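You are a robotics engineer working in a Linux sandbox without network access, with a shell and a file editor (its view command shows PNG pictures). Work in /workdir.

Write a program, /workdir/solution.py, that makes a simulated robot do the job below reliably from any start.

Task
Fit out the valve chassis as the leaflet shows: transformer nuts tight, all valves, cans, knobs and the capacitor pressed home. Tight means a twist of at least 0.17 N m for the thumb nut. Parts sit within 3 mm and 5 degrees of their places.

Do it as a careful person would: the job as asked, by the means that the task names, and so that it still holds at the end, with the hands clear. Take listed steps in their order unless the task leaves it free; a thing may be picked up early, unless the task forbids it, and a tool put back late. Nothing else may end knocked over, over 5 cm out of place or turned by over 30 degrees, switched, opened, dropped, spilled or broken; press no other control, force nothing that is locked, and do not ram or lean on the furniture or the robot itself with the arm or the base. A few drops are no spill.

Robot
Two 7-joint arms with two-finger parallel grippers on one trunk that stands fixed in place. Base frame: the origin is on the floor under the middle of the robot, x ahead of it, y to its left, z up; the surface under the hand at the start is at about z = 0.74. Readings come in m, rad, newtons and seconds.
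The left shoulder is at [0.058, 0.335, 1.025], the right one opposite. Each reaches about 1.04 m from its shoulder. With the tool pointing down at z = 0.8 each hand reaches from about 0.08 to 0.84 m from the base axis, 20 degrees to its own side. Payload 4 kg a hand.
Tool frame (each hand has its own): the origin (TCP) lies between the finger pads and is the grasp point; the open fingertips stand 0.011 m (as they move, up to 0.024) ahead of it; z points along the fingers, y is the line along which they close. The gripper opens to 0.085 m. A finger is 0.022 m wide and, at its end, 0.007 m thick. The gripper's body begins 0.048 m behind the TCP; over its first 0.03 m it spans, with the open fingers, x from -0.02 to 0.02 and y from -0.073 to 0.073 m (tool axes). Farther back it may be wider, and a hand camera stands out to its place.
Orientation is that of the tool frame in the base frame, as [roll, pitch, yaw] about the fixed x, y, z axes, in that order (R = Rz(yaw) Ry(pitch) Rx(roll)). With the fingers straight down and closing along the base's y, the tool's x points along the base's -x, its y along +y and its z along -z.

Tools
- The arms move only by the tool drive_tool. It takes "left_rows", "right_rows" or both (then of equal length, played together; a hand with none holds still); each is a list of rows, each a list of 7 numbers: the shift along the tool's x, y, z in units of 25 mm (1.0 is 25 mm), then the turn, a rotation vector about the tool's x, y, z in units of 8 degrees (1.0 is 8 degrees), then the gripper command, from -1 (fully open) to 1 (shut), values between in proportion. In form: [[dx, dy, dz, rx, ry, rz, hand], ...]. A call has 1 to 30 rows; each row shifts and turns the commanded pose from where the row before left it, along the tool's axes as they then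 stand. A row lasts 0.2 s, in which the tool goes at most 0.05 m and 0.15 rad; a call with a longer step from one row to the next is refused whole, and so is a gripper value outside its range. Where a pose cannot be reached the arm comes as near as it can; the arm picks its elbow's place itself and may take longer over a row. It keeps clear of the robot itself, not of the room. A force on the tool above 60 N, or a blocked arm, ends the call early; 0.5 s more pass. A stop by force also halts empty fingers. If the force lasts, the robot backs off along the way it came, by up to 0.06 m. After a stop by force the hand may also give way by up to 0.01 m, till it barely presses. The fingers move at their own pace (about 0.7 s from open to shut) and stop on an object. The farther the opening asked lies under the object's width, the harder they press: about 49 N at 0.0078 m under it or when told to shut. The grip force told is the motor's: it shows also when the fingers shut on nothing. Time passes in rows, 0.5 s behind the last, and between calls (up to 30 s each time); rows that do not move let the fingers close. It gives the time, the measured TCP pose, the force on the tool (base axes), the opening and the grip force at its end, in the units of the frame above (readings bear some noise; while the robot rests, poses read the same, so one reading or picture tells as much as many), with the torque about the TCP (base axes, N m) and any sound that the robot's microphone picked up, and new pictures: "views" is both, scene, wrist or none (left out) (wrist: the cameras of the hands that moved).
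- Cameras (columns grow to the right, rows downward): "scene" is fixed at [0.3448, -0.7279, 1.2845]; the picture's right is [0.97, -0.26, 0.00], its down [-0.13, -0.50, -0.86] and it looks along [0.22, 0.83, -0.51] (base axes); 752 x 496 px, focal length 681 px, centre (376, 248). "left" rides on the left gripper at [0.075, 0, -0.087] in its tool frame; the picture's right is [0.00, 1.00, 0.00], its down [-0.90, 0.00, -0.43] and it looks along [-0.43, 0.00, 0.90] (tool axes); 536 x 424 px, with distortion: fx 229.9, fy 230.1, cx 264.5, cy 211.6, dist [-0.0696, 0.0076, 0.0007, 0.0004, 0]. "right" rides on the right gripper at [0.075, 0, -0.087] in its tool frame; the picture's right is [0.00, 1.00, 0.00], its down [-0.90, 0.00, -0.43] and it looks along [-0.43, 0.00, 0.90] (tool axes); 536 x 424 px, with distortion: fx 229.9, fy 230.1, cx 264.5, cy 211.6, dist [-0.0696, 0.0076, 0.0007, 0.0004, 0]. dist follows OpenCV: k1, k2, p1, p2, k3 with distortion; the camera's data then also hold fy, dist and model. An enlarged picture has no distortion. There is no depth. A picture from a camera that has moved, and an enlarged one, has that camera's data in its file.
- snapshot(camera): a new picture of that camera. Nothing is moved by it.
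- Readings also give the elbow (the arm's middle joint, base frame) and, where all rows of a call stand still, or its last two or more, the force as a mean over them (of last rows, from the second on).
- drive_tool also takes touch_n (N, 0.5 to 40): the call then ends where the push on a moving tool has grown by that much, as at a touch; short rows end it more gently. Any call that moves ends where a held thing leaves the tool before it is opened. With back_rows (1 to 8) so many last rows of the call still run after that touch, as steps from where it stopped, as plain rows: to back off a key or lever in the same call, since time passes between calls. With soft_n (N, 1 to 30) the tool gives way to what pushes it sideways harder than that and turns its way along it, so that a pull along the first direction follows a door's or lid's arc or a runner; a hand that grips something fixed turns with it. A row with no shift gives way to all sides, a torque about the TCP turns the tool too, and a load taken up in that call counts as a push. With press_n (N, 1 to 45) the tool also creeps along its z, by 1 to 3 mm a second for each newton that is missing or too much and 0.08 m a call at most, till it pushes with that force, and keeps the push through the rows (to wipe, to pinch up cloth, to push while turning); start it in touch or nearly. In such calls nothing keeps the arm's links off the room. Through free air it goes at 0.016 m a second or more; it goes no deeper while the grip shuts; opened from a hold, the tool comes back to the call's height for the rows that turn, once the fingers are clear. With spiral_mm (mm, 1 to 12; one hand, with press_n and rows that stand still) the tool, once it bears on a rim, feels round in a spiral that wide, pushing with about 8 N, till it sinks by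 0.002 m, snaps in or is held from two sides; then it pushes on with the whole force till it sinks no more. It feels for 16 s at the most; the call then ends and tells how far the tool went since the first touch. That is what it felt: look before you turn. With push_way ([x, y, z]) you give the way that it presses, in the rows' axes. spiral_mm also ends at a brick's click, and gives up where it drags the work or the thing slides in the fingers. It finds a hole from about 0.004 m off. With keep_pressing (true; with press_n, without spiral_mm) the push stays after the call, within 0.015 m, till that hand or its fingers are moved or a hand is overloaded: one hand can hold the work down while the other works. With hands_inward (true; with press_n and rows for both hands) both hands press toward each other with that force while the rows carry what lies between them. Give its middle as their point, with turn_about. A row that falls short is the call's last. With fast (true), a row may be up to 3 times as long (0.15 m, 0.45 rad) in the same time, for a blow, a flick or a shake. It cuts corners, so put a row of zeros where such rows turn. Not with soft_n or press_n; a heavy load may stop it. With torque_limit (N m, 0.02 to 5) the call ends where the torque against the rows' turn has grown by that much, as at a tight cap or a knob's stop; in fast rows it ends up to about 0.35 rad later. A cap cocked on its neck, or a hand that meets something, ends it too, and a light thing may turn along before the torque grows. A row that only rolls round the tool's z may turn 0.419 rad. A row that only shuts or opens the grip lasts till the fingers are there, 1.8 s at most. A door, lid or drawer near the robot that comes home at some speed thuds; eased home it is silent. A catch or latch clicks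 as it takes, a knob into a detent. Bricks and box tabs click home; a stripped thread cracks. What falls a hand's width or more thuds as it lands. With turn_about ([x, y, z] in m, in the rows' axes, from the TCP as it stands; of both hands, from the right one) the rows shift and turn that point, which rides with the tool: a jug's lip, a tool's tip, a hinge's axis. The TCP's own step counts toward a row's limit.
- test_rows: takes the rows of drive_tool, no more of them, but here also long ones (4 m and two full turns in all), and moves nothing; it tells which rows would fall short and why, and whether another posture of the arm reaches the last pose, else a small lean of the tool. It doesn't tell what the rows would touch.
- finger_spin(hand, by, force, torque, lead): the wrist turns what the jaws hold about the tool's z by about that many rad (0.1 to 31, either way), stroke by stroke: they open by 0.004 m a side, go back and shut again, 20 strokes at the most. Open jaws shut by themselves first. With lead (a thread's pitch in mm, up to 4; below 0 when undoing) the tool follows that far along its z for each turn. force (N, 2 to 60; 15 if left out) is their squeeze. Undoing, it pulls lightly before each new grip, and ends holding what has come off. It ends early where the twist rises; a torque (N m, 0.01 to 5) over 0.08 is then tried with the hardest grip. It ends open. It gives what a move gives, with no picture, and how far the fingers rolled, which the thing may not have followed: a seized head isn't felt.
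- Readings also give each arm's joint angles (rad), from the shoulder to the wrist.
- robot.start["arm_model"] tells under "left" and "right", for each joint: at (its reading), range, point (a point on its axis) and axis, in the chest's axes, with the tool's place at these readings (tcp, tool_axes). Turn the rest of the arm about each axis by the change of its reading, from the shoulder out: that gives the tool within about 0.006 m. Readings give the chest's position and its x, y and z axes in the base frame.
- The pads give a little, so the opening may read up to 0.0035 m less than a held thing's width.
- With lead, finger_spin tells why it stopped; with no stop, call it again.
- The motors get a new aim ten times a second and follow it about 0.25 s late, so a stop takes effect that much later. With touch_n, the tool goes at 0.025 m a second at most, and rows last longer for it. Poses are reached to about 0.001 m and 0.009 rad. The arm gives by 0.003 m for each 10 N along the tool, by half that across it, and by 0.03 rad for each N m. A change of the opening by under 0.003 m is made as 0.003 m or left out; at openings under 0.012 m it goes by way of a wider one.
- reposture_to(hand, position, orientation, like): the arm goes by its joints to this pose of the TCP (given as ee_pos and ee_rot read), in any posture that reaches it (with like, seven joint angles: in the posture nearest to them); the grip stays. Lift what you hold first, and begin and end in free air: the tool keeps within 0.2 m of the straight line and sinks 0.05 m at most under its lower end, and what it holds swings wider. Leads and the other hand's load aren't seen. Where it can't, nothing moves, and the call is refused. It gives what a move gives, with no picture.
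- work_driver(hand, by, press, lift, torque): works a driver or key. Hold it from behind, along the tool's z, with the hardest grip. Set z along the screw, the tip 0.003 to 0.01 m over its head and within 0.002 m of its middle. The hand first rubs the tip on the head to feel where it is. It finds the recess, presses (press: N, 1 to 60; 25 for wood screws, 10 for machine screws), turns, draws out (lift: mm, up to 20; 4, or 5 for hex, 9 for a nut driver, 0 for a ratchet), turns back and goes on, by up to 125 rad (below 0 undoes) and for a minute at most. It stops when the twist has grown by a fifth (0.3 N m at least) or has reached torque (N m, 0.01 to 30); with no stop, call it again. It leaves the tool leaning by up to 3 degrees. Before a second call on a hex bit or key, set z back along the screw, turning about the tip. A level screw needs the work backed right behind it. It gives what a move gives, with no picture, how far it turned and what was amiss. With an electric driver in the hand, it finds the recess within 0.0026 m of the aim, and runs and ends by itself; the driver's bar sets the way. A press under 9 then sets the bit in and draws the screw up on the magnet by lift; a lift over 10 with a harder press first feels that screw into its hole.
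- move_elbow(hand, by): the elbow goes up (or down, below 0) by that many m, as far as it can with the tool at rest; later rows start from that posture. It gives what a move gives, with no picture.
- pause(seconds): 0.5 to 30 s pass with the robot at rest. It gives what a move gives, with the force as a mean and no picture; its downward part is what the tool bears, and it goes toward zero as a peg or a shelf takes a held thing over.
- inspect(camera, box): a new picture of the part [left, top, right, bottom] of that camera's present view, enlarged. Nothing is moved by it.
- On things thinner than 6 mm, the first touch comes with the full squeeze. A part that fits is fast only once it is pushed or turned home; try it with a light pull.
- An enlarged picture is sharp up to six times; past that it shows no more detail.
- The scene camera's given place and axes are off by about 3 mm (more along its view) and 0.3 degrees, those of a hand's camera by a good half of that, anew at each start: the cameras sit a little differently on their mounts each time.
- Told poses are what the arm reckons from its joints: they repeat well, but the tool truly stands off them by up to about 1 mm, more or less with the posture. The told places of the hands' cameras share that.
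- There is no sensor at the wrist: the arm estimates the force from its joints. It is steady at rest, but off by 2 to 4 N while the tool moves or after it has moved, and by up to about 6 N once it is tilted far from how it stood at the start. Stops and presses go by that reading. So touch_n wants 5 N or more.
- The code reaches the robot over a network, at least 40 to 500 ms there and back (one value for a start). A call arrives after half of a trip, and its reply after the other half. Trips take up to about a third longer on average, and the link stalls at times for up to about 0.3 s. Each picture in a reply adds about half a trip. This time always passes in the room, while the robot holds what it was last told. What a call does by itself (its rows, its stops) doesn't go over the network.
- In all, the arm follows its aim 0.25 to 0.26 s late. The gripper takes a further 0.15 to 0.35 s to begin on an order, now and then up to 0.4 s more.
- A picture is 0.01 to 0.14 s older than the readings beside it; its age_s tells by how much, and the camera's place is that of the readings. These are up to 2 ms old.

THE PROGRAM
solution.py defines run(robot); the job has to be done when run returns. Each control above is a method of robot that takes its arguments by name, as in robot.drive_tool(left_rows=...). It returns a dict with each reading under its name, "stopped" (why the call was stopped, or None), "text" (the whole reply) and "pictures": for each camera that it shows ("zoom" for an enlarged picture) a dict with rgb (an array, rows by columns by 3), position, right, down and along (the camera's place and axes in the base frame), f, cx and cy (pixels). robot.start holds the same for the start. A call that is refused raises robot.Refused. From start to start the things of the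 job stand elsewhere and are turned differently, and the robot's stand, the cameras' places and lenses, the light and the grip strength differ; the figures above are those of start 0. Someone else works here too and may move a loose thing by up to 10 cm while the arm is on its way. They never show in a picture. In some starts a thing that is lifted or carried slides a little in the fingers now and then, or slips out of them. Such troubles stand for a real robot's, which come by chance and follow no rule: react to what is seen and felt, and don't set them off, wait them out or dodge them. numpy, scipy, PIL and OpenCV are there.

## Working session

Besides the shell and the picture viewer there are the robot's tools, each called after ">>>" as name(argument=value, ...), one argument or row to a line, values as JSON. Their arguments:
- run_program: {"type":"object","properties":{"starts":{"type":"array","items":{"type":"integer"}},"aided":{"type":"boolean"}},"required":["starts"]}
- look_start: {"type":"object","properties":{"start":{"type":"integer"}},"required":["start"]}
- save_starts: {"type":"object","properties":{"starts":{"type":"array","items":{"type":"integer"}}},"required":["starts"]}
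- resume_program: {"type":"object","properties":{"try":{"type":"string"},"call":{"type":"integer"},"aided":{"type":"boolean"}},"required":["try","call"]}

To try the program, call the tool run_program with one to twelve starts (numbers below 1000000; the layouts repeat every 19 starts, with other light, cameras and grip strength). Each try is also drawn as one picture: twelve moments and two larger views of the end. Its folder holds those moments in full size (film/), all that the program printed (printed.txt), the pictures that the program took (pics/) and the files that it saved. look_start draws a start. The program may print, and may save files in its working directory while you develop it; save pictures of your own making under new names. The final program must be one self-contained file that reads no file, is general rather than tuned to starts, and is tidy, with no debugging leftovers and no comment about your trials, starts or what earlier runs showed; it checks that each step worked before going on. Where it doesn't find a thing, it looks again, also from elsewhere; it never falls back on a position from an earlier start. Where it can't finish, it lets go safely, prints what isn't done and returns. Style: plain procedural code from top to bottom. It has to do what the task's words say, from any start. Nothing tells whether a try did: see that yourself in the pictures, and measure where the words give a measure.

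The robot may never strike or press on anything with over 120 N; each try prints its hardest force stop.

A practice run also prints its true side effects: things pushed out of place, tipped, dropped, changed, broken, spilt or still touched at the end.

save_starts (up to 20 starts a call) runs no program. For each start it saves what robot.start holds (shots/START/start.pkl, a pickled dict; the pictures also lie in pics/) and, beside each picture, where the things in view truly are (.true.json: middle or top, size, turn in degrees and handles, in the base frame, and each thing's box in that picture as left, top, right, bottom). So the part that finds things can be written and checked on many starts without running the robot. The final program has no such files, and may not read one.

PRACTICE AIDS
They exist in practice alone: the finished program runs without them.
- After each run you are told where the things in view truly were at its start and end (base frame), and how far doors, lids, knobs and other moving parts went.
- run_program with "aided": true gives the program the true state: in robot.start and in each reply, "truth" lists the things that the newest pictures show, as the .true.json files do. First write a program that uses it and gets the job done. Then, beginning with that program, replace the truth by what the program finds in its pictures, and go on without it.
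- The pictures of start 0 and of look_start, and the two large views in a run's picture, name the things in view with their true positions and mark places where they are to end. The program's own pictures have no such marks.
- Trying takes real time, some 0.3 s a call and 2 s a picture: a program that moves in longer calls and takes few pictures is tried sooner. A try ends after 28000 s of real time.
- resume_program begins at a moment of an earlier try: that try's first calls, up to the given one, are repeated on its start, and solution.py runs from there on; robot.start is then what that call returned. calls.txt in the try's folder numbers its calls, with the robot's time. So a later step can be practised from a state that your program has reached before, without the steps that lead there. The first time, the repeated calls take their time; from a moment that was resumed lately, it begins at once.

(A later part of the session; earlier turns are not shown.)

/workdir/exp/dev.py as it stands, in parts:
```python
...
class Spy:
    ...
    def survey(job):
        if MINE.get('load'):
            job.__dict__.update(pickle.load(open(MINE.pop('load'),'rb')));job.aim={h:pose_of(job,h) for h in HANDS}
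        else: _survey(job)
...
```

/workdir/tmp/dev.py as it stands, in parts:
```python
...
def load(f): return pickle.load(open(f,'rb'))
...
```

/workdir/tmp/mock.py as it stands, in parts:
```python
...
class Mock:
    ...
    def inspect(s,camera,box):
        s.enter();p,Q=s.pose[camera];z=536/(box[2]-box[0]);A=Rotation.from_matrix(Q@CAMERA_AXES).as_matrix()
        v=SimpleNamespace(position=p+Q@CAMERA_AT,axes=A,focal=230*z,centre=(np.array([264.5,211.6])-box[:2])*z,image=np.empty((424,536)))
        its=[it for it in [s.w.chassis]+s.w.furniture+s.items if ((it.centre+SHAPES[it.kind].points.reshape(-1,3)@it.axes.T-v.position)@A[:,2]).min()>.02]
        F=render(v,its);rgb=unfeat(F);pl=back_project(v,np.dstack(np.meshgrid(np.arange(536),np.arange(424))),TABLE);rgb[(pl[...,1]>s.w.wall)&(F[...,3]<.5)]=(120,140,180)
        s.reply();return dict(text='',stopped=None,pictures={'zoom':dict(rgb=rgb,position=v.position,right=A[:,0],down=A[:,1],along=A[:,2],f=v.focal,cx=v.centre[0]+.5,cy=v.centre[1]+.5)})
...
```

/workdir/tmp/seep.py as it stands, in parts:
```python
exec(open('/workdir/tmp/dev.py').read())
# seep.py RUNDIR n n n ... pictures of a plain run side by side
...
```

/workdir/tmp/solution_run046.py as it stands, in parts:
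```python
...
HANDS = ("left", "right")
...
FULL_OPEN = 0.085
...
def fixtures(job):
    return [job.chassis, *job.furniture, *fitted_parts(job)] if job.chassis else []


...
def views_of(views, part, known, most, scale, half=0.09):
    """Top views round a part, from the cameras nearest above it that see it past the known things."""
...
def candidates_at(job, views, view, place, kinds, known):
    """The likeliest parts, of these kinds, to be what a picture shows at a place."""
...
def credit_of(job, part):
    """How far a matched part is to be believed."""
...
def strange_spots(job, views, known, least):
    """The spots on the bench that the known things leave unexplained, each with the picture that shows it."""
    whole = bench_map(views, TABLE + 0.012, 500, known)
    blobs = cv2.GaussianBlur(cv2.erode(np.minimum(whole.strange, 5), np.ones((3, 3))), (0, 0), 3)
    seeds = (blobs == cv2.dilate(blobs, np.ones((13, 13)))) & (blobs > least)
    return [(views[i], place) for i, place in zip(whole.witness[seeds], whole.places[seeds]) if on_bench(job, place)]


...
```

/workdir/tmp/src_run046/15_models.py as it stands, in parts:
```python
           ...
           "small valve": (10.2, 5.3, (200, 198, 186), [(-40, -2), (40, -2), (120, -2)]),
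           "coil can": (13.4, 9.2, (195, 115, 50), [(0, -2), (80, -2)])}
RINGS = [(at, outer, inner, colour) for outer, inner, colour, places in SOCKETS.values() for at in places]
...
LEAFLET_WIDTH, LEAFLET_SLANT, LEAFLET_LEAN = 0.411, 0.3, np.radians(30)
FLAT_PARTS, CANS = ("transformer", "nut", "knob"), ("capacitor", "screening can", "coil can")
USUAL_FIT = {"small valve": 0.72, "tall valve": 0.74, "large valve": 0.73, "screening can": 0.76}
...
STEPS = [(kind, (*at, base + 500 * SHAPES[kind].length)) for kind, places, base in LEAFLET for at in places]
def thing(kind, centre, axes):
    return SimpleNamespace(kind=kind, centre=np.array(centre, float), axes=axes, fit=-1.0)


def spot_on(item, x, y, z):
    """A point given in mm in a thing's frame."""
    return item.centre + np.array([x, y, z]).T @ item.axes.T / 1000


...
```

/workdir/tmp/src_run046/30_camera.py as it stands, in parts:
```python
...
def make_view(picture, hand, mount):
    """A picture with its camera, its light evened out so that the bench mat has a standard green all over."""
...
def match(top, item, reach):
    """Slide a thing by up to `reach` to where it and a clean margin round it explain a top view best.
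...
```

View /workdir/tmp/m.png

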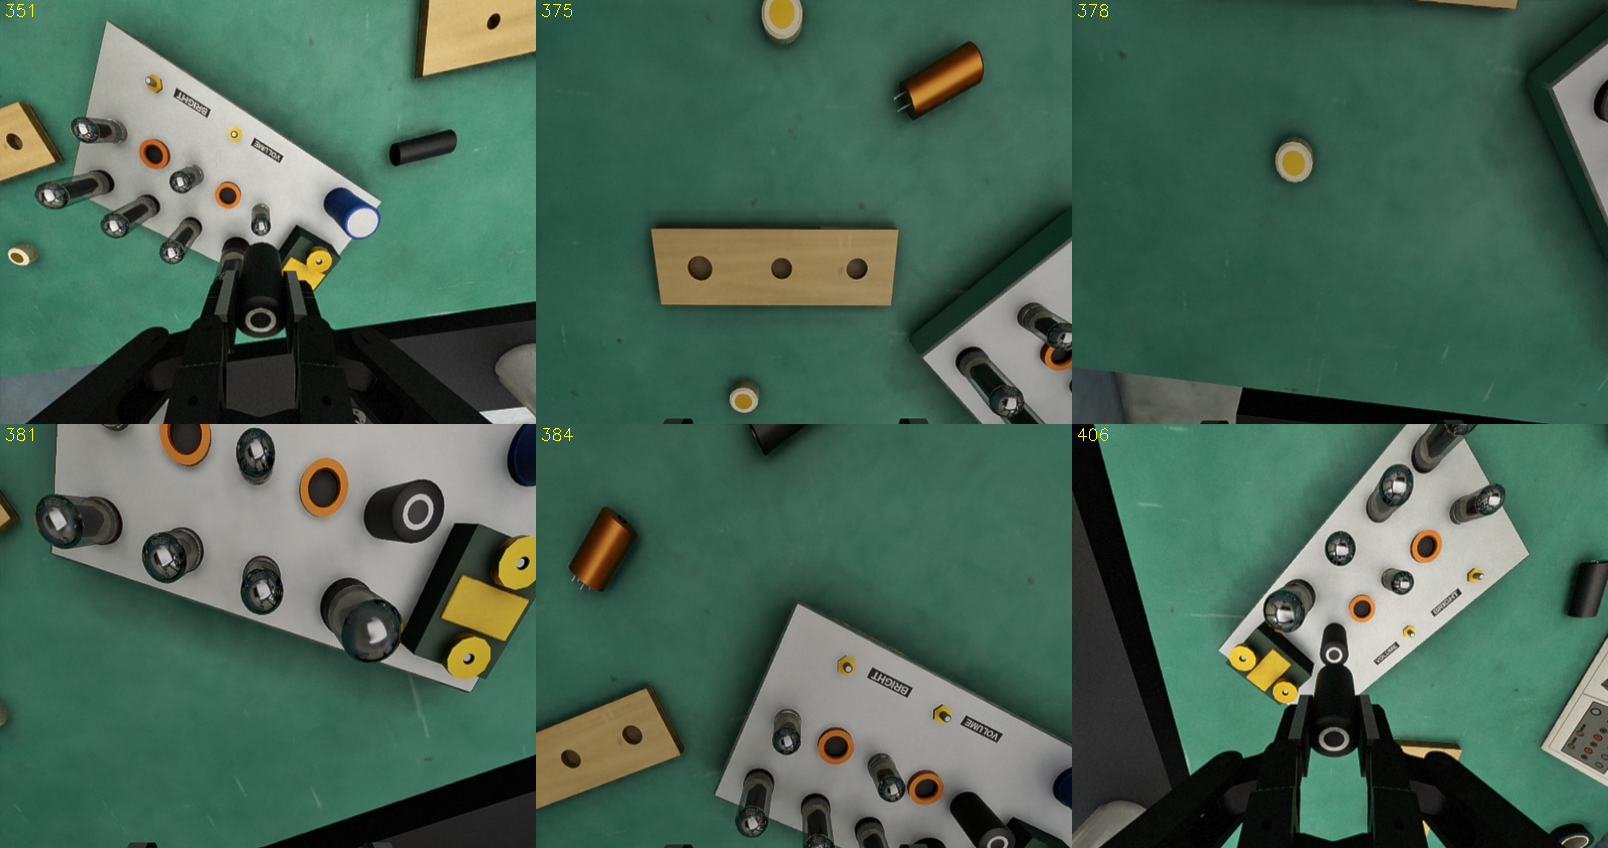

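```bash
cd /workdir && cat > tmp/plain.py <<'EOF'
exec(open('/workdir/tmp/dev.py').read())
import json
def ppic(run,n):
    p=json.load(open(f'/workdir/runs/{run}/pics/{n:03d}_zoom.json'));p['rgb']=cv2.imread(f'/workdir/runs/{run}/pics/{n:03d}_zoom.png')[:,:,::-1].copy();return p
def numbers(run): return sorted(int(f.split('/')[-1].split('_')[0]) for f in glob.glob(f'/workdir/runs/{run}/pics/*_zoom.json'))
def new_job():
    return SimpleNamespace(chassis=None, furniture=[], loose=[], fitted=[], wall=0.67,ghosts=[], failed_grasps=[], unreached=[], sweeps=0, calibrated=False, give=np.zeros(3),turned=0.0, mount={hand: np.zeros(6) for hand in HANDS}, hold=dict.fromkeys(HANDS),opening=dict.fromkeys(HANDS, FULL_OPEN))
def replay_survey(job,run,first):
    global sweep,calibration_views
    N=[n for n in numbers(run) if n>=first];keep={}
    def sweep(job):
        keep['v']=[make_view(ppic(run,n),HANDS[i%2],job.mount[HANDS[i%2]]) for i,n in enumerate(N[:18])];return keep['v']
    def calibration_views(job): return [make_view(ppic(run,n),HANDS[i//2],job.mount[HANDS[i//2]]) for i,n in enumerate(N[18:22])]
    survey(job);return keep['v']
def tell(p): return f'{p.kind} {p.centre.round(3)} ax{p.axes[:,2].round(2)} fit {p.fit:.2f}'
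EOF
cat > tmp/r428.py <<'EOF'
exec(open('/workdir/tmp/plain.py').read())
run='046_start428';job=new_job();replay_survey(job,run,4)
for p in job.loose: print(tell(p))
job.fitted=list(STEPS[:11]);job.loose=[p for p in job.loose if p.kind in('coil can','knob','screening can')]
job.loose=[p for p in job.loose if p.kind!='screening can' or p.centre[2]<.765]
pickle.dump(job,open('/workdir/tmp/j428.pkl','wb'))
views=replay_survey(job,run,362)
print('--')
for p in job.loose: print(tell(p),round(credit_of(job,p),2))
at=spot_on(job.chassis,*STEPS[11][1]);print(STEPS[11],at)
for f in (.7,.4,.1):
    S=strange_spots(job,views,fixtures(job),f);near=[(v,pl) for v,pl in S if np.linalg.norm(pl[:2]-at[:2])<.06]
    print(f,len(S),[pl.round(3) for v,pl in near])
for v,pl in near:
    for c in candidates_at(job,views,v,pl,['screening can'],fixtures(job)): print('   ',pl.round(3),tell(c),round(credit_of(job,c),2))
c=thing('screening can',at,np.eye(3))
for k,known in (('all',fixtures(job)),('novalve',[f for f in fixtures(job) if np.linalg.norm(f.centre[:2]-at[:2])>.005 or f.kind=='chassis'])):
    tops=views_of(views,c,known,2,700);print(k,[tell(match(t,c,.004)) for t in tops])
EOF
python3 tmp/r428.py; sed -n 140,170p src/30_camera.py; sed -n 150,200p src/15_models.py
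```

```text
nut [0.731 0.575 0.748] ax[0. 0. 1.] fit 0.87
capacitor [0.474 0.537 0.756] ax[0.74 0.67 0.  ] fit 0.90
transformer [0.671 0.511 0.758] ax[0. 0. 1.] fit 0.90
knob [0.434 0.424 0.749] ax[0. 0. 1.] fit 0.90
coil can [0.863 0.418 0.753] ax[-0.89  0.45  0.  ] fit 0.78
knob [0.717 0.412 0.749] ax[0. 0. 1.] fit 0.92
coil can [0.692 0.301 0.753] ax[-0.54  0.84  0.  ] fit 0.84
screening can [0.732 0.152 0.753] ax[-0.26  0.97  0.  ] fit 0.74
nut [0.677 0.124 0.748] ax[0. 0. 1.] fit 0.92
small valve [ 0.712 -0.002  0.75 ] ax[-0.87  0.5   0.  ] fit 0.74
screening can [ 0.473 -0.101  0.753] ax[0. 1. 0.] fit 0.79
tall valve [ 0.75  -0.184  0.751] ax[ 0.71 -0.71  0.  ] fit 0.71
large valve [ 0.846 -0.218  0.756] ax[-0.74 -0.67  0.  ] fit 0.72
screening can [ 0.706 -0.249  0.77 ] ax[0. 0. 1.] fit 0.89
tall valve [ 0.488 -0.266  0.751] ax[ 0.52 -0.85  0.  ] fit 0.77
small valve [ 0.761 -0.304  0.75 ] ax[-0.89  0.45  0.  ] fit 0.72
small valve [ 0.709 -0.346  0.75 ] ax[-1.    0.05  0.  ] fit 0.71
tall valve [ 0.635 -0.372  0.751] ax[ 0.26 -0.97  0.  ] fit 0.72
--
knob [0.434 0.424 0.749] ax[0. 0. 1.] fit 0.91 1.07
coil can [0.693 0.301 0.753] ax[-0.57  0.82  0.  ] fit 0.84 0.98
coil can [0.864 0.418 0.753] ax[-0.89  0.45  0.  ] fit 0.80 0.94
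knob [0.717 0.412 0.749] ax[0. 0. 1.] fit 0.89 1.05
screening can [0.732 0.153 0.753] ax[-0.28  0.96  0.  ] fit 0.72 0.95
screening can [ 0.473 -0.101  0.753] ax[-0.05  1.    0.  ] fit 0.71 0.94
screening can [0.596 0.123 0.753] ax[0.65 0.76 0.  ] fit 0.19 0.25
('screening can', (-40, -2, 76.0)) [0.4426 0.0869 0.816 ]
0.7 9 []
0.4 12 []
0.1 25 [array([0.44 , 0.082, 0.752])]
    [0.44  0.082 0.752] screening can [0.42  0.079 0.814] ax[ 0.  0. -1.] fit 0.27 0.11
    [0.44  0.082 0.752] screening can [0.408 0.061 0.798] ax[-0.95  0.31  0.  ] fit 0.21 -1.0
all ['screening can [0.443 0.087 0.816] ax[0. 0. 1.] fit 0.51']
novalve ['screening can [0.443 0.086 0.816] ax[0. 0. 1.] fit 0.68']
        return found
    body = picture[..., 3]
    margin = cv2.dilate(body, cv2.getStructuringElement(cv2.MORPH_ELLIPSE, (2 * border + 1,) * 2)) - body
    scores = cv2.matchTemplate(top.stack[window], picture, cv2.TM_CCORR)
    scores -= cv2.matchTemplate(top.litter[window], margin, cv2.TM_CCORR)
    x, y, fraction = peak(scores)
    under = np.s_[low[1] + y:low[1] + y + rows, low[0] + x:low[0] + x + columns]
    contrast = picture[..., :3] - top.known[under] * picture[..., 3:]
    found.centre = back_project(top, project(top, item.centre) + low + (x, y) + fraction - corner, item.centre[2])
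    found.fit = float(scores[y, x] / ((contrast ** 2).sum() + 1e-6))
    return found
           *[(kind, SOCKETS[kind][3], 47.5) for kind in ("capacitor", "large valve", "tall valve", "small valve")],
           ("screening can", SOCKETS["small valve"][3], 46.5),
           ("coil can", SOCKETS["coil can"][3], 47.5),
           ("knob", SHAFTS, 50)]
STEPS = [(kind, (*at, base + 500 * SHAPES[kind].length)) for kind, places, base in LEAFLET for at in places]


def thing(kind, centre, axes):
    return SimpleNamespace(kind=kind, centre=np.array(centre, float), axes=axes, fit=-1.0)


def spot_on(item, x, y, z):
    """A point given in mm in a thing's frame."""
    return item.centre + np.array([x, y, z]).T @ item.axes.T / 1000


def half_height(kind, axes):
    """How far a part that is turned like this reaches up and down from its middle."""
    model = SHAPES[kind]
    if kind in SIZES:
        return np.abs(axes[2]) @ [*SIZES[kind], 1000 * model.length] / 2000
    return model.radius * np.hypot(*axes[:2, 2]) + model.length / 2 * abs(axes[2, 2])


def solids_of(item):
    """A thing as boxes (three half sizes) and cylinders (radius and half length), each with its centre and axes."""
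    model = SHAPES[item.kind]
    if item.kind == "chassis":
        posts = [(at, outer, RING_TOP) for at, outer, *_ in RINGS]
        posts += [(at, 2.5, 91) for at in STUDS] + [(at, 3, 60.5) for at in SHAFTS]
        box = spot_on(item, 0, 0, PLATE / 2), item.axes, np.array([*SIZES["chassis"], PLATE]) / 2000
        return [box] + [(spot_on(item, *at, top / 2), item.axes, np.array([radius, top / 2]) / 1000)
                        for at, radius, top in posts]
    if item.kind == "leaflet":
        axes, half = item.axes @ turn([0, LEAFLET_LEAN, 0]), np.array([0.3, LEAFLET_WIDTH + 0.01, LEAFLET_SLANT]) / 2
        return [(item.centre + axes @ (half * [1, 0, 1]), axes, half)]
    if item.kind in SIZES:
        return [(item.centre, item.axes, np.array([*SIZES[item.kind], 1000 * model.length]) / 2000)]
    return [(item.centre, item.axes, np.array([model.radius, model.length / 2]))]


def clearance(points, solids):
    """The least distance of these points from the solids; below 0 inside one."""
    least = 1.0
    for centre, axes, half in solids:
        local = np.abs((points - centre) @ axes)
        if len(half) == 2:
            local = np.column_stack([np.hypot(local[:, 0], local[:, 1]), local[:, 2]])
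        beyond = local - half
        least = min(least, (np.linalg.norm(np.maximum(beyond, 0), axis=1) + np.minimum(beyond.max(1), 0)).min())
    return least
```

```bash
cd /workdir && cat tmp/evalall.sh; cat tmp/evalnew.py | head -50; cat exp/dev.py; cat exp/cfg.json; sed -n '/^def let_go/,/^def /p;/^def set_grip/,/^def /p;/^def drive/,/^def /p;/^def glide/,/^def /p' src/20_arm.py
```

```text
export OMP_NUM_THREADS=1; cd /workdir; (python3 tmp/evalnew.py 0 1 2 3 4 5 6 7 8 9 > tmp/a.txt 2>&1 &  python3 tmp/evalnew.py 10 11 12 13 14 15 16 17 18 > tmp/b.txt 2>&1; wait); cat tmp/a.txt tmp/b.txt | cut -c1-330
import sys
exec(open('/workdir/tmp/hard.py').read().split("if __name__")[0])
def perceive(V,fitted=()):
    job=SimpleNamespace(fitted=list(fitted),mount={h:np.zeros(6) for h in HANDS},furniture=[],loose=[],ghosts=[],chassis=None);t=time.process_time()
    for v in V: remount(v,np.zeros(6))
    locate_chassis(job,V[:18]);find_bench(job,V[:18]);n=[fit_chassis(job,V,r,calibrate=True) for r in (.008,.003)]
    for k in RACK_HOLES:
        r=find_large(V,k,.015,fixtures(job));r2=refine(views_of(V,r,fixtures(job),3,900,.14),r,.006,(1,.5,.25));job.furniture.append(r2);job.note=getattr(job,"note","")+f" r{np.linalg.norm(r.centre-r2.centre)*1000:.1f}"
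    job.loose=find_parts(job,V);return job,time.process_time()-t
def report(name,job,t,truth):
    used=[];s='';rev=[]
    for it in truth:
        p=min(job.loose,key=lambda p:np.linalg.norm(p.centre-it.centre));d=np.linalg.norm(p.centre-it.centre)*1000;a=np.degrees(np.arccos(np.clip(p.axes[:,2]@it.axes[:,2],-1,1)));used.append(id(p))
        if p.kind!=it.kind or d>5.5+4*(it.kind in ("capacitor","screening can","coil can")) or 9<a<171 or p.fit<.5: s+=f' | {it.kind} {np.round(it.centre,2)} -> {p.kind} d{d:.0f} a{a:.0f} f{p.fit:.2f}'
        elif a>90 and it.kind not in ("capacitor","screening can","coil can"): rev.append(it.kind[:3])
    ex=[f'{p.kind} {p.fit:.2f} {np.round(p.centre,2)}' for p in job.loose if id(p) not in used and (p.kind not in('nut','knob') or p.fit<.6 or is_lying(p))]
    print(name,f"t{t:.0f} N{len(job.loose)}",job.note,'rev',*rev,s,'extra' if ex else '',*ex,flush=True)
if __name__=='__main__':
  for a in sys.argv[1:]:
    if a.isdigit(): i=int(a);V,T=survey_views(i);job,t=perceive(V);report(a,job,t,TI[i][1:]);pickle.dump(job,open(f'/workdir/data/world{i}.pkl','wb'))
    else:
        r,n=a.split(':');run=glob.glob(f'/workdir/runs/*{r}')[-1].split('/')[-1];j=state_at(run,int(n),'survey');i=int(run.split('start')[1])%19
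        job,t=perceive(j.views,j.fitted);report(a,job,t,TI[i][1:])

# ================= development harness
import os,pickle,time,traceback,json
np.set_printoptions(suppress=True,linewidth=250,precision=4,legacy='1.25')
START=int(os.getcwd().rsplit('start',1)[1].split('_')[0]) if 'start' in os.getcwd() else 0
CFG=json.load(open('/workdir/exp/cfg.json'))
MINE=CFG.get(str(START),CFG.get('all',{}))
if 'steps' in MINE: STEPS=[STEPS[i] for i in MINE['steps']]
if 'weak' in MINE: GRIP_SHARE=MINE['weak']
if 'slant' in MINE: PRESS_SLANT=MINE['slant']
LOG=open('log.txt','w');T0=time.time();JOB=[None]
DROPPED=set();_rs=np.random.RandomState(START);PLAN=[('hand_over' if _rs.rand()<.3 else 'approach',_rs.uniform(.35,1.1)) for _ in range(18)]
def log(*a): print(*a,file=LOG,flush=True)
BASE={'stopped','text','time_s','truth','pictures','chest position','chest axes'}|{h+k for h in HANDS for k in ('_ee_pos','_ee_rot','_force','_wrist_torque','_width','_grip_force','_joint angles','_elbow')}
class Spy:
    def __init__(s,r): s.r=r;s.start=r.start;s.Refused=r.Refused;s.n=0;s.last=r.start
    def __getattr__(s,name):
        def call(**k):
            fn='>'.join(f.name for f in traceback.extract_stack()[:-1] if f.name in OURS and f.name not in('run','drive','glide','send','fit_part','call','install'))
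            job=JOB[0];drop=None
            if name=='drive_tool' and MINE.get('drops') and job and 'travel' in fn and len(job.fitted) not in DROPPED:
                phase,frac=PLAN[len(job.fitted)];h=[h for h in HANDS if job.hold[h] and h+'_rows' in k]
                if h and (phase in fn or 'approach' in fn):
                    h=h[0];DROPPED.add(len(job.fitted));rows=k[h+'_rows'];cut=max(int(frac*len(rows))-2,0);g=1-2*(s.last[h+'_width']+.014)/.085
                    for a in [a for a in k if a.endswith('t_rows')]: k[a]=(k[a]+[[0]*6+k[a][-1][6:]]*4)[:cut+4]
                    k[h+'_rows']=k[h+'_rows'][:cut]+[r[:6]+[max(g,-1)] for r in k[h+'_rows'][cut:]];drop=h;log('--- INJECTED DROP',fn,cut,len(rows))
            try: r=getattr(s.r,name)(**k);s.n+=1
            except s.Refused as e: log('REFUSED',name,fn,e);raise
            if drop: r['stopped']='the held thing left the tool'
            if name=='inspect':
                pickle.dump(dict(r['pictures']['zoom'],hand=k['camera'],fn=fn),open(f'pic{s.n:03d}.pkl','wb'));log(s.n,fn,'PIC',k['camera']);r.get('truth') and pickle.dump(r['truth'],open(f'truth{s.n:03d}.pkl','wb'));return r
            hs=[h for h in HANDS if h+'_rows' in k or k.get('hand')==h];opt={a:b for a,b in k.items() if 'rows' not in a and a not in('views','push_way','hand')}
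            log(s.n,round(r['time_s'],1),fn,name[:5],max([len(k[a]) for a in k if a.endswith('t_rows')]+[0]),opt or '',*[f"{h[0].upper()} {np.array(r[h+'_ee_pos'])} F{r[h+'_force']} w{r[h+'_width']} g{r[h+'_grip_force']} J{np.round(r[h+'_joint angles'],2)}" for h in hs],
                ('STOP '+r['stopped'][-70:]) if r['stopped'] else '',{a:r[a] for a in r if a not in BASE and 'allow' not in a and 'mean' not in a} or '')
            s.last=r;return r
        return call
OURS={n for n,f in list(globals().items()) if callable(f) and getattr(f,'__module__',None)==run.__module__}
def state(job): return {k:v for k,v in job.__dict__.items() if k not in('robot','now')}
def wrap(name,before=None,after=None):
    f=globals()[name]
    def w(*a,**k):
        if before: before(*a,**k)
        r=f(*a,**k)
        if after: after(r,*a,**k)
        return r
    globals()[name]=w
def brief(p): return f"{p.kind} {p.centre} ax{np.round(p.axes[:,2],2)} fit {p.fit:.2f}"
def b_fit(job,kind,place):
    JOB[0]=job
    log('=== STEP',len(job.fitted),kind,'call',job.robot.n,'real',round(time.time()-T0));d=state(job);d['views']=[];pickle.dump(d,open(f'state{job.robot.n:03d}.pkl','wb'))
wrap('fit_part',b_fit)
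def a_survey(r,job):
    log('chassis',job.chassis.centre,np.degrees(turn_vector(job.chassis.axes)[2]),'mount',job.mount,'wall',job.wall,[(f.kind,round(f.fit,2)) for f in job.furniture]);[log('  ',brief(p)) for p in job.loose]
    pickle.dump(state(job),open(f'survey{job.robot.n:03d}.pkl','wb'))
wrap('survey',None,a_survey)
wrap('find_parts',lambda job,views:setattr(job,'views',views))
wrap('look_closely',lambda job,hand,p:log('  before',brief(p)),lambda r,job,hand,p:log('  after ',brief(p)))
wrap('pick',None,lambda p,job,*a:log('  picked',p.hand,'cost',round(p.cost,1),'way',round(p.way.cost,1),'aside',p.aside,'hold',brief(p.hold),'recv',p.receiving and brief(p.receiving)))
wrap('approach',None,lambda r,job,*a:log('  home',r[0],'chassis',job.chassis.centre,round(np.degrees(turn_vector(job.chassis.axes)[2]),2)))
_Ti=Trouble.__init__
Trouble.__init__=lambda s,m:(log('!!! TROUBLE',m),_Ti(s,m))[1]
if 'load' in MINE:
    _survey=survey
    def survey(job):
        if MINE.get('load'):
            job.__dict__.update(pickle.load(open(MINE.pop('load'),'rb')));job.aim={h:pose_of(job,h) for h in HANDS}
        else: _survey(job)
if MINE.get('capsize'):
    _fp=fit_part;TODO=dict(MINE['capsize']);_bs=base_shows
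    def fit_part(job,kind,place):
        global base_shows
        if TODO.get(kind):
            TODO[kind]-=1;parts=[p for p in job.loose if p.kind==kind];p=next((p for p in parts if capsized(p)),parts[0]);p.axes=flipped(p).axes;log('--- CAPSIZING',brief(p))
            job.loose=[q for q in job.loose if q.kind!=kind or q is p];base_shows=lambda *a:not _bs(*a)
        elif kind in TODO and any(capsized(p) or p.axes[2,2]<-.5 for p in job.loose if p.kind==kind): job.loose=[q for q in job.loose if q.kind!=kind or capsized(q) or q.axes[2,2]<-.5]
        try: _fp(job,kind,place)
        finally: base_shows=_bs
if MINE.get('loose'):
    _ph=press_home
    def press_home(job,hand,home):
        set_grip(job,hand,job.now[hand+'_width']+MINE['loose'])
        if job.now[hand+'_grip_force']<5: log('loose too loose');job.fitted+=STEPS;raise Trouble('test')
        _ph(job,hand,home)
if MINE.get('swing'):
    _sg,_ef=settle_grasp,effort
    def settle_grasp(job,plan,place):
        global effort
        effort=lambda job,hand,*poses:_ef(job,hand,*poses)+3*(len(poses)==3 and alike(job.aim[hand],poses[1],0.025,0.3))
        try: return _sg(job,plan,place)
        finally: effort=_ef
_run=run
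def run(robot):
    try: _run(Spy(robot))
    except Exception: traceback.print_exc(limit=-4,file=LOG);LOG.flush();raise
    log('END real',round(time.time()-T0))
{"411":{"steps":[5,6,7]},"392":{"steps":[5,6,7]},"405":{"steps":[14,15]},"401":{"steps":[0,3,4,8,11,14,16],"swing":1},"402":{"steps":[0,3,4,8,11,14,16],"swing":1},"413":{"steps":[0,3,5,8,11,14,16],"swing":1}}
def drive(job, paths, **options):
    """Run one hand, or both together, through lists of poses. Tells why they stopped early, if they did."""
    paths = padded(paths)
    rows = {hand + "_rows": rows_along(job.aim[hand], poses, job.opening[hand]) for hand, poses in paths.items()}
    for first in range(0, max(map(len, rows.values())), 30):
        batch = {name: each[first:first + 30] for name, each in rows.items()}
        job.now = job.robot.drive_tool(**batch, views="none", **options)
        if job.now["stopped"]:
            break
    for hand, poses in paths.items():
        measured = pose_of(job, hand)
        distance, angle = apart(poses[-1], measured)
        trust = 1.0 if job.now["stopped"] or "press_n" in options or distance > 0.0025 or angle > 0.02 else 0.3
        job.aim[hand] = (poses[-1][0] + trust * (measured[0] - poses[-1][0]),
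                         turn(trust * turn_vector(measured[1] @ poses[-1][1].T)) @ poses[-1][1])
    for hand, hold in job.hold.items():
        if hold and (job.now[hand + "_width"] < 0.008 or "left the tool" in (job.now["stopped"] or "")):
            job.hold[hand] = None
            raise Trouble(f"the {hold.kind} slipped out of the fingers")
    return job.now["stopped"]


def glide(job, hand, goal, **options):
def glide(job, hand, goal, **options):
    """A short straight move; in small steps where it is to end at a touch."""
    return drive(job, {hand: line_to(job.aim[hand], goal, 0.005 if "touch_n" in options else 0.045)}, **options)


def would_meet(job, paths):
def set_grip(job, hand, opening):
    job.opening[hand] = opening
    drive(job, {hand: [job.aim[hand]]})
    return job.now[hand + "_width"]


def let_go(job, hand, slack):
def let_go(job, hand, slack):
    job.hold[hand] = None
    set_grip(job, hand, min(job.now[hand + "_width"] + slack, FULL_OPEN))
```

```bash
cd /workdir && cat > solution.py <<'EOF'
def run(robot):
    s = robot.start
    print(s.get("text", "")[:1500])
    for k in ("left_ee_pos", "left_ee_rot", "left_force", "left_wrist_torque", "left_width", "left_grip_force", "heard", "stopped"):
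        print(k, s.get(k))
    for cam in ("left",):
        robot.snapshot(camera=cam)
    robot.inspect(camera="scene", box=[200, 220, 380, 340])
EOF
```

```text
(no output)
```

>>> resume_program(
  try="046_start428",
  call=321,
)

```text
start 428: the program ran to its end; ended at 1015 s after 2 calls; force stops 0; side effects: vc screen2 is still touched; picture: runs/047_start428/film.png
truly, at the start (base frame, m): valve chassis middle [0.467, 0.119, 0.785], turned 49.0 degrees; mains transformer middle [0.67, 0.511, 0.758], turned 90.0 degrees; small valve middle [0.706, -0.346, 0.749], turned 91.0 degrees; small valve middle [0.709, -0.003, 0.749], turned 63.0 degrees; small valve middle [0.758, -0.303, 0.749], turned 65.0 degrees; tall valve middle [0.748, -0.185, 0.751], turned -133.0 degrees; tall valve middle [0.487, -0.267, 0.751], turned -146.0 degrees; tall valve middle [0.633, -0.373, 0.751], turned -163.0 degrees; large valve middle [0.842, -0.218, 0.755], turned 134.0 degrees; copper coil can middle [0.862, 0.419, 0.753], turned -27.0 degrees; copper coil can middle [0.689, 0.306, 0.753], turned 123.0 degrees; smoothing capacitor middle [0.478, 0.542, 0.755], turned 42.0 degrees; screening can middle [0.731, 0.153, 0.753], turned -75.0 degrees; screening can middle [0.471, -0.102, 0.753], turned 93.0 degrees; screening can middle [0.704, -0.249, 0.769], turned -97.0 degrees; control knob middle [0.716, 0.413, 0.749], turned -75.0 degrees
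truly, at the end (base frame, m): valve chassis middle [0.467, 0.119, 0.785], turned 49.0 degrees; mains transformer middle [0.377, 0.055, 0.804], turned 49.0 degrees; small valve middle [0.547, 0.209, 0.813], turned -76.0 degrees; small valve middle [0.494, 0.148, 0.813], turned -93.0 degrees; tall valve middle [0.473, 0.206, 0.824], turned -63.0 degrees; tall valve middle [0.506, 0.244, 0.824], turned -64.0 degrees; tall valve middle [0.44, 0.168, 0.824], turned -63.0 degrees; large valve middle [0.403, 0.124, 0.832], turned -93.0 degrees; copper coil can middle [0.862, 0.419, 0.753], turned -27.0 degrees; copper coil can middle [0.689, 0.306, 0.753], turned 123.0 degrees; smoothing capacitor middle [0.437, 0.002, 0.82], turned 129.0 degrees; screening can middle [0.731, 0.153, 0.753], turned -75.0 degrees; screening can middle [0.471, -0.102, 0.753], turned 93.0 degrees; screening can middle [0.442, 0.088, 0.816], turned -128.0 degrees; control knob middle [0.716, 0.413, 0.749], turned -75.0 degrees; control knob middle [0.434, 0.425, 0.749], turned 122.0 degrees
time_s: 1013.6
left_ee_pos: [0.4411, 0.4772, 0.9789]
left_ee_rot: [3.138, 0.002, 0.003]
left_force: [-0.2, -1.0, 0.0]
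left_mean force: [-0.15, -1.0, -0.03]
left_wrist_torque: [0.11, 0.07, -0.25]
left_width: 0.0269
left_grip_force: 0.2
left_joint angles: [0.073, 0.332, 0.599, 1.735, -0.204, 1.141, 0.583]
left_elbow: [0.2, 0.3258, 1.4209]
right_ee_pos: [0.4414, 0.0883, 0.8239]
right_ee_rot: [-3.122, -0.016, -0.189]
right_force: [5.9, 7.8, 7.7]
right_mean force: [6.55, 8.44, 13.74]
right_wrist_torque: [0.24, -0.22, 0.32]
right_width: 0.0247
right_grip_force: 57.8
right_joint angles: [0.721, 0.819, -0.199, 1.384, 0.185, 0.934, -1.154]
right_elbow: [0.2942, -0.1317, 1.3131]
right joints allow a turn about the tool's z of: [2.793, -4.887]
chest position: [0.0, 0.0001, 1.0248]
chest axes: [[1.0, 0.0, 0.0], [0.0, 1.0, -0.0002], [0.0, 0.0002, 1.0]]
left_ee_pos [0.4411, 0.4772, 0.9789]
left_ee_rot [3.138, 0.002, 0.003]
left_force [-0.2, -1.0, 0.0]
left_wrist_torque [0.11, 0.07, -0.25]
left_width 0.0269
left_grip_force 0.2
heard None
stopped None
```

>>> resume_program(
  try="046_start428",
  call=322,
)

```text
start 428: the program ran to its end; ended at 1017 s after 2 calls; force stops 0; side effects: none; picture: runs/048_start428/film.png
truly, at the start (base frame, m): valve chassis middle [0.467, 0.119, 0.785], turned 49.0 degrees; mains transformer middle [0.67, 0.511, 0.758], turned 90.0 degrees; small valve middle [0.706, -0.346, 0.749], turned 91.0 degrees; small valve middle [0.709, -0.003, 0.749], turned 63.0 degrees; small valve middle [0.758, -0.303, 0.749], turned 65.0 degrees; tall valve middle [0.748, -0.185, 0.751], turned -133.0 degrees; tall valve middle [0.487, -0.267, 0.751], turned -146.0 degrees; tall valve middle [0.633, -0.373, 0.751], turned -163.0 degrees; large valve middle [0.842, -0.218, 0.755], turned 134.0 degrees; copper coil can middle [0.862, 0.419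, 0.753], turned -27.0 degrees; copper coil can middle [0.689, 0.306, 0.753], turned 123.0 degrees; smoothing capacitor middle [0.478, 0.542, 0.755], turned 42.0 degrees; screening can middle [0.731, 0.153, 0.753], turned -75.0 degrees; screening can middle [0.471, -0.102, 0.753], turned 93.0 degrees; screening can middle [0.704, -0.249, 0.769], turned -97.0 degrees; control knob middle [0.716, 0.413, 0.749], turned -75.0 degrees
truly, at the end (base frame, m): valve chassis middle [0.467, 0.119, 0.785], turned 49.0 degrees; mains transformer middle [0.377, 0.055, 0.804], turned 49.0 degrees; small valve middle [0.547, 0.209, 0.813], turned -76.0 degrees; small valve middle [0.494, 0.148, 0.813], turned -93.0 degrees; tall valve middle [0.473, 0.206, 0.824], turned -63.0 degrees; tall valve middle [0.506, 0.244, 0.824], turned -64.0 degrees; tall valve middle [0.44, 0.168, 0.824], turned -63.0 degrees; large valve middle [0.403, 0.124, 0.832], turned -93.0 degrees; copper coil can middle [0.862, 0.419, 0.753], turned -27.0 degrees; copper coil can middle [0.689, 0.306, 0.753], turned 123.0 degrees; smoothing capacitor middle [0.437, 0.002, 0.82], turned 129.0 degrees; screening can middle [0.731, 0.153, 0.753], turned -75.0 degrees; screening can middle [0.471, -0.102, 0.753], turned 93.0 degrees; screening can middle [0.442, 0.088, 0.816], turned -128.0 degrees; control knob middle [0.716, 0.413, 0.749], turned -75.0 degrees; control knob middle [0.434, 0.425, 0.749], turned 122.0 degrees
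time_s: 1015.4
left_ee_pos: [0.4411, 0.4771, 0.979]
left_ee_rot: [3.14, 0.002, 0.003]
left_force: [-0.2, -0.9, 0.0]
left_mean force: [-0.17, -1.02, -0.02]
left_wrist_torque: [0.09, 0.06, -0.25]
left_width: 0.0269
left_grip_force: 0.2
left_joint angles: [0.073, 0.332, 0.599, 1.735, -0.204, 1.141, 0.583]
left_elbow: [0.201, 0.3258, 1.4209]
right_ee_pos: [0.4416, 0.0883, 0.8238]
right_ee_rot: [-3.121, -0.016, -0.187]
right_force: [0.7, -2.3, -2.1]
right_mean force: [0.78, -1.87, -1.28]
right_wrist_torque: [0.4, 0.18, 0.11]
right_width: 0.0329
right_grip_force: 0.0
right_joint angles: [0.721, 0.819, -0.199, 1.384, 0.185, 0.932, -1.154]
right_elbow: [0.2942, -0.1317, 1.3131]
right joints allow a turn about the tool's z of: [2.618, -4.712]
chest position: [0.0, -0.0001, 1.0248]
chest axes: [[1.0, 0.0, 0.0], [0.0, 1.0, 0.0], [0.0, 0.0, 1.0]]
left_ee_pos [0.4411, 0.4771, 0.979]
left_ee_rot [3.14, 0.002, 0.003]
left_force [-0.2, -0.9, 0.0]
left_wrist_torque [0.09, 0.06, -0.25]
left_width 0.0269
left_grip_force 0.2
heard None
stopped None
```

>>> resume_program(
  try="046_start428",
  call=323,
)

```text
start 428: the program ran to its end; ended at 1019 s after 2 calls; force stops 0; side effects: none; picture: runs/049_start428/film.png
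truly, at the start (base frame, m): valve chassis middle [0.467, 0.119, 0.785], turned 49.0 degrees; mains transformer middle [0.67, 0.511, 0.758], turned 90.0 degrees; small valve middle [0.706, -0.346, 0.749], turned 91.0 degrees; small valve middle [0.709, -0.003, 0.749], turned 63.0 degrees; small valve middle [0.758, -0.303, 0.749], turned 65.0 degrees; tall valve middle [0.748, -0.185, 0.751], turned -133.0 degrees; tall valve middle [0.487, -0.267, 0.751], turned -146.0 degrees; tall valve middle [0.633, -0.373, 0.751], turned -163.0 degrees; large valve middle [0.842, -0.218, 0.755], turned 134.0 degrees; copper coil can middle [0.862, 0.419, 0.753], turned -27.0 degrees; copper coil can middle [0.689, 0.306, 0.753], turned 123.0 degrees; smoothing capacitor middle [0.478, 0.542, 0.755], turned 42.0 degrees; screening can middle [0.731, 0.153, 0.753], turned -75.0 degrees; screening can middle [0.471, -0.102, 0.753], turned 93.0 degrees; screening can middle [0.704, -0.249, 0.769], turned -97.0 degrees; control knob middle [0.716, 0.413, 0.749], turned -75.0 degrees
truly, at the end (base frame, m): valve chassis middle [0.467, 0.119, 0.785], turned 49.0 degrees; mains transformer middle [0.377, 0.055, 0.804], turned 49.0 degrees; small valve middle [0.547, 0.209, 0.813], turned -76.0 degrees; small valve middle [0.494, 0.148, 0.813], turned -93.0 degrees; tall valve middle [0.473, 0.206, 0.824], turned -63.0 degrees; tall valve middle [0.506, 0.244, 0.824], turned -64.0 degrees; tall valve middle [0.44, 0.168, 0.824], turned -63.0 degrees; large valve middle [0.403, 0.124, 0.832], turned -93.0 degrees; copper coil can middle [0.862, 0.419, 0.753], turned -27.0 degrees; copper coil can middle [0.689, 0.306, 0.753], turned 123.0 degrees; smoothing capacitor middle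 [0.437, 0.002, 0.82], turned 129.0 degrees; screening can middle [0.731, 0.153, 0.753], turned -75.0 degrees; screening can middle [0.471, -0.102, 0.753], turned 93.0 degrees; screening can middle [0.442, 0.087, 0.817], turned -132.0 degrees; control knob middle [0.716, 0.413, 0.749], turned -75.0 degrees; control knob middle [0.434, 0.425, 0.749], turned 122.0 degrees
time_s: 1017.6
left_ee_pos: [0.4411, 0.477, 0.979]
left_ee_rot: [3.14, 0.002, 0.003]
left_force: [0.1, -1.0, 0.2]
left_wrist_torque: [0.09, 0.12, -0.28]
left_width: 0.0269
left_grip_force: 0.1
left_joint angles: [0.073, 0.332, 0.597, 1.735, -0.204, 1.141, 0.581]
left_elbow: [0.2002, 0.3261, 1.4213]
right_ee_pos: [0.44, 0.0837, 0.9463]
right_ee_rot: [-3.14, 0.0, -0.186]
right_force: [-1.6, -2.7, -1.0]
right_wrist_torque: [0.41, -0.23, 0.04]
right_width: 0.0329
right_grip_force: 0.0
right_joint angles: [0.714, 0.688, -0.215, 1.208, 0.141, 1.258, -1.112]
right_elbow: [0.2649, -0.1598, 1.3511]
right joints allow a turn about the tool's z of: [2.618, -4.712]
chest position: [0.0, -0.0001, 1.0248]
chest axes: [[1.0, 0.0, 0.0], [0.0, 1.0, 0.0], [0.0, 0.0, 1.0]]
heard: pop
left_ee_pos [0.4411, 0.477, 0.979]
left_ee_rot [3.14, 0.002, 0.003]
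left_force [0.1, -1.0, 0.2]
left_wrist_torque [0.09, 0.12, -0.28]
left_width 0.0269
left_grip_force 0.1
heard pop
stopped None
```

```bash
cd /workdir; ls runs/048_start428/pics; sed -n '/^def rows_along/,/^def /p;/^def line_to/,/^def /p;/^def hover_rise/,/^def /p' src/*.py; cat tmp/gives.py | head -30
```

```text
362_left.json
362_left.png
363_zoom.json
363_zoom.png
def line_to(start, goal, step=0.045):
    """Poses, a row apart, along a straight line."""
    distance, angle = apart(start, goal)
    spin = turn_vector(goal[1] @ start[1].T)
    count = int(np.ceil(max(distance / step, angle / 0.13, 1)))
    return [(start[0] + (goal[0] - start[0]) * share, turn(spin * share) @ start[1])
            for share in np.arange(1, count + 1) / count]


def arc_to(hand, start, goal, roll):
def rows_along(start, poses, opening):
    """Poses as the rows of drive_tool."""
    grip = float(np.clip(1 - 2 * opening / FULL_OPEN, -1, 1))
    rows = []
    for (position, axes), (next_position, next_axes) in zip([start] + poses, poses):
        shift, spin = (next_position - position) @ axes / 0.025, turn_vector(axes.T @ next_axes) / np.radians(8)
        rows.append([*shift.tolist(), *spin.tolist(), grip])
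    return rows


def padded(paths):
def hover_rise(job, kind, place):
    """How far above its place a part has to be to pass over all that stands on the chassis."""
    highest = max([91] + [z + 500 * SHAPES[other].length for other, (_, _, z) in job.fitted])
    return (highest + 16 - place[2]) / 1000 + SHAPES[kind].length / 2


def best_placing(job, hand, hold, place):
import re,sys,glob
import numpy as np
rows=[]
for d in sorted(glob.glob('/workdir/runs/0*')):
    name=d.split('/')[-1]
    if int(name[:3])<int(sys.argv[1]): continue
    try: L=open(d+'/log.txt').read().split('\n')
    except: continue
    seq=[];hover=None
    for l in L:
        if l.startswith('=== STEP'): kind=' '.join(l.split()[3:]).split(' call')[0]
        m=re.search(r'[LR] \[(.*?)\] F\[(.*?)\] w(\S+) g(\S+)',l)
        if not m: continue
        p=np.array(m[1].split(),float);F=np.array(m[2].split(','),float);fn=l.split()[2]
        if fn=='approach': hover=p
        seq.append((fn,p,F,l))
        if fn=='withdraw' and len(seq)>3 and 'let_go' in seq[-2][0] and 'push' in seq[-3][0] and 'STOP' not in seq[-3][3]:
            est=seq[-3][2][2]/1.5*.95; err=1000*(p[2]-hover[2]); jump=1000*(seq[-3][1][2]-seq[-2][1][2])
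            rows.append((est-err+jump,seq[-3][2][2],jump,'push' in seq[-4][0],name,l.split()[0],kind,1000*(seq[-4][1][2]-seq[-3][1][2])))
A=np.array([r[:4] for r in rows],float)
for two in (0,1):
    B=A[A[:,3]==two];print('second press' if two else 'first',len(B),'give',np.percentile(B[:,0],[0,5,25,50,75,95,100]).round(1),'mm/N',np.percentile(B[:,0]/np.maximum(B[:,1],1),[0,5,25,50,75,95,100]).round(2))
for r in sorted(rows,reverse=True)[:25]: print(np.round(r[:3],1),*r[3:7],round(r[7],1))
print()
for r in sorted(rows,key=lambda r:r[0]/max(r[1],1))[:12]: print(np.round(r[:3],1),*r[3:7],round(r[7],1))
```

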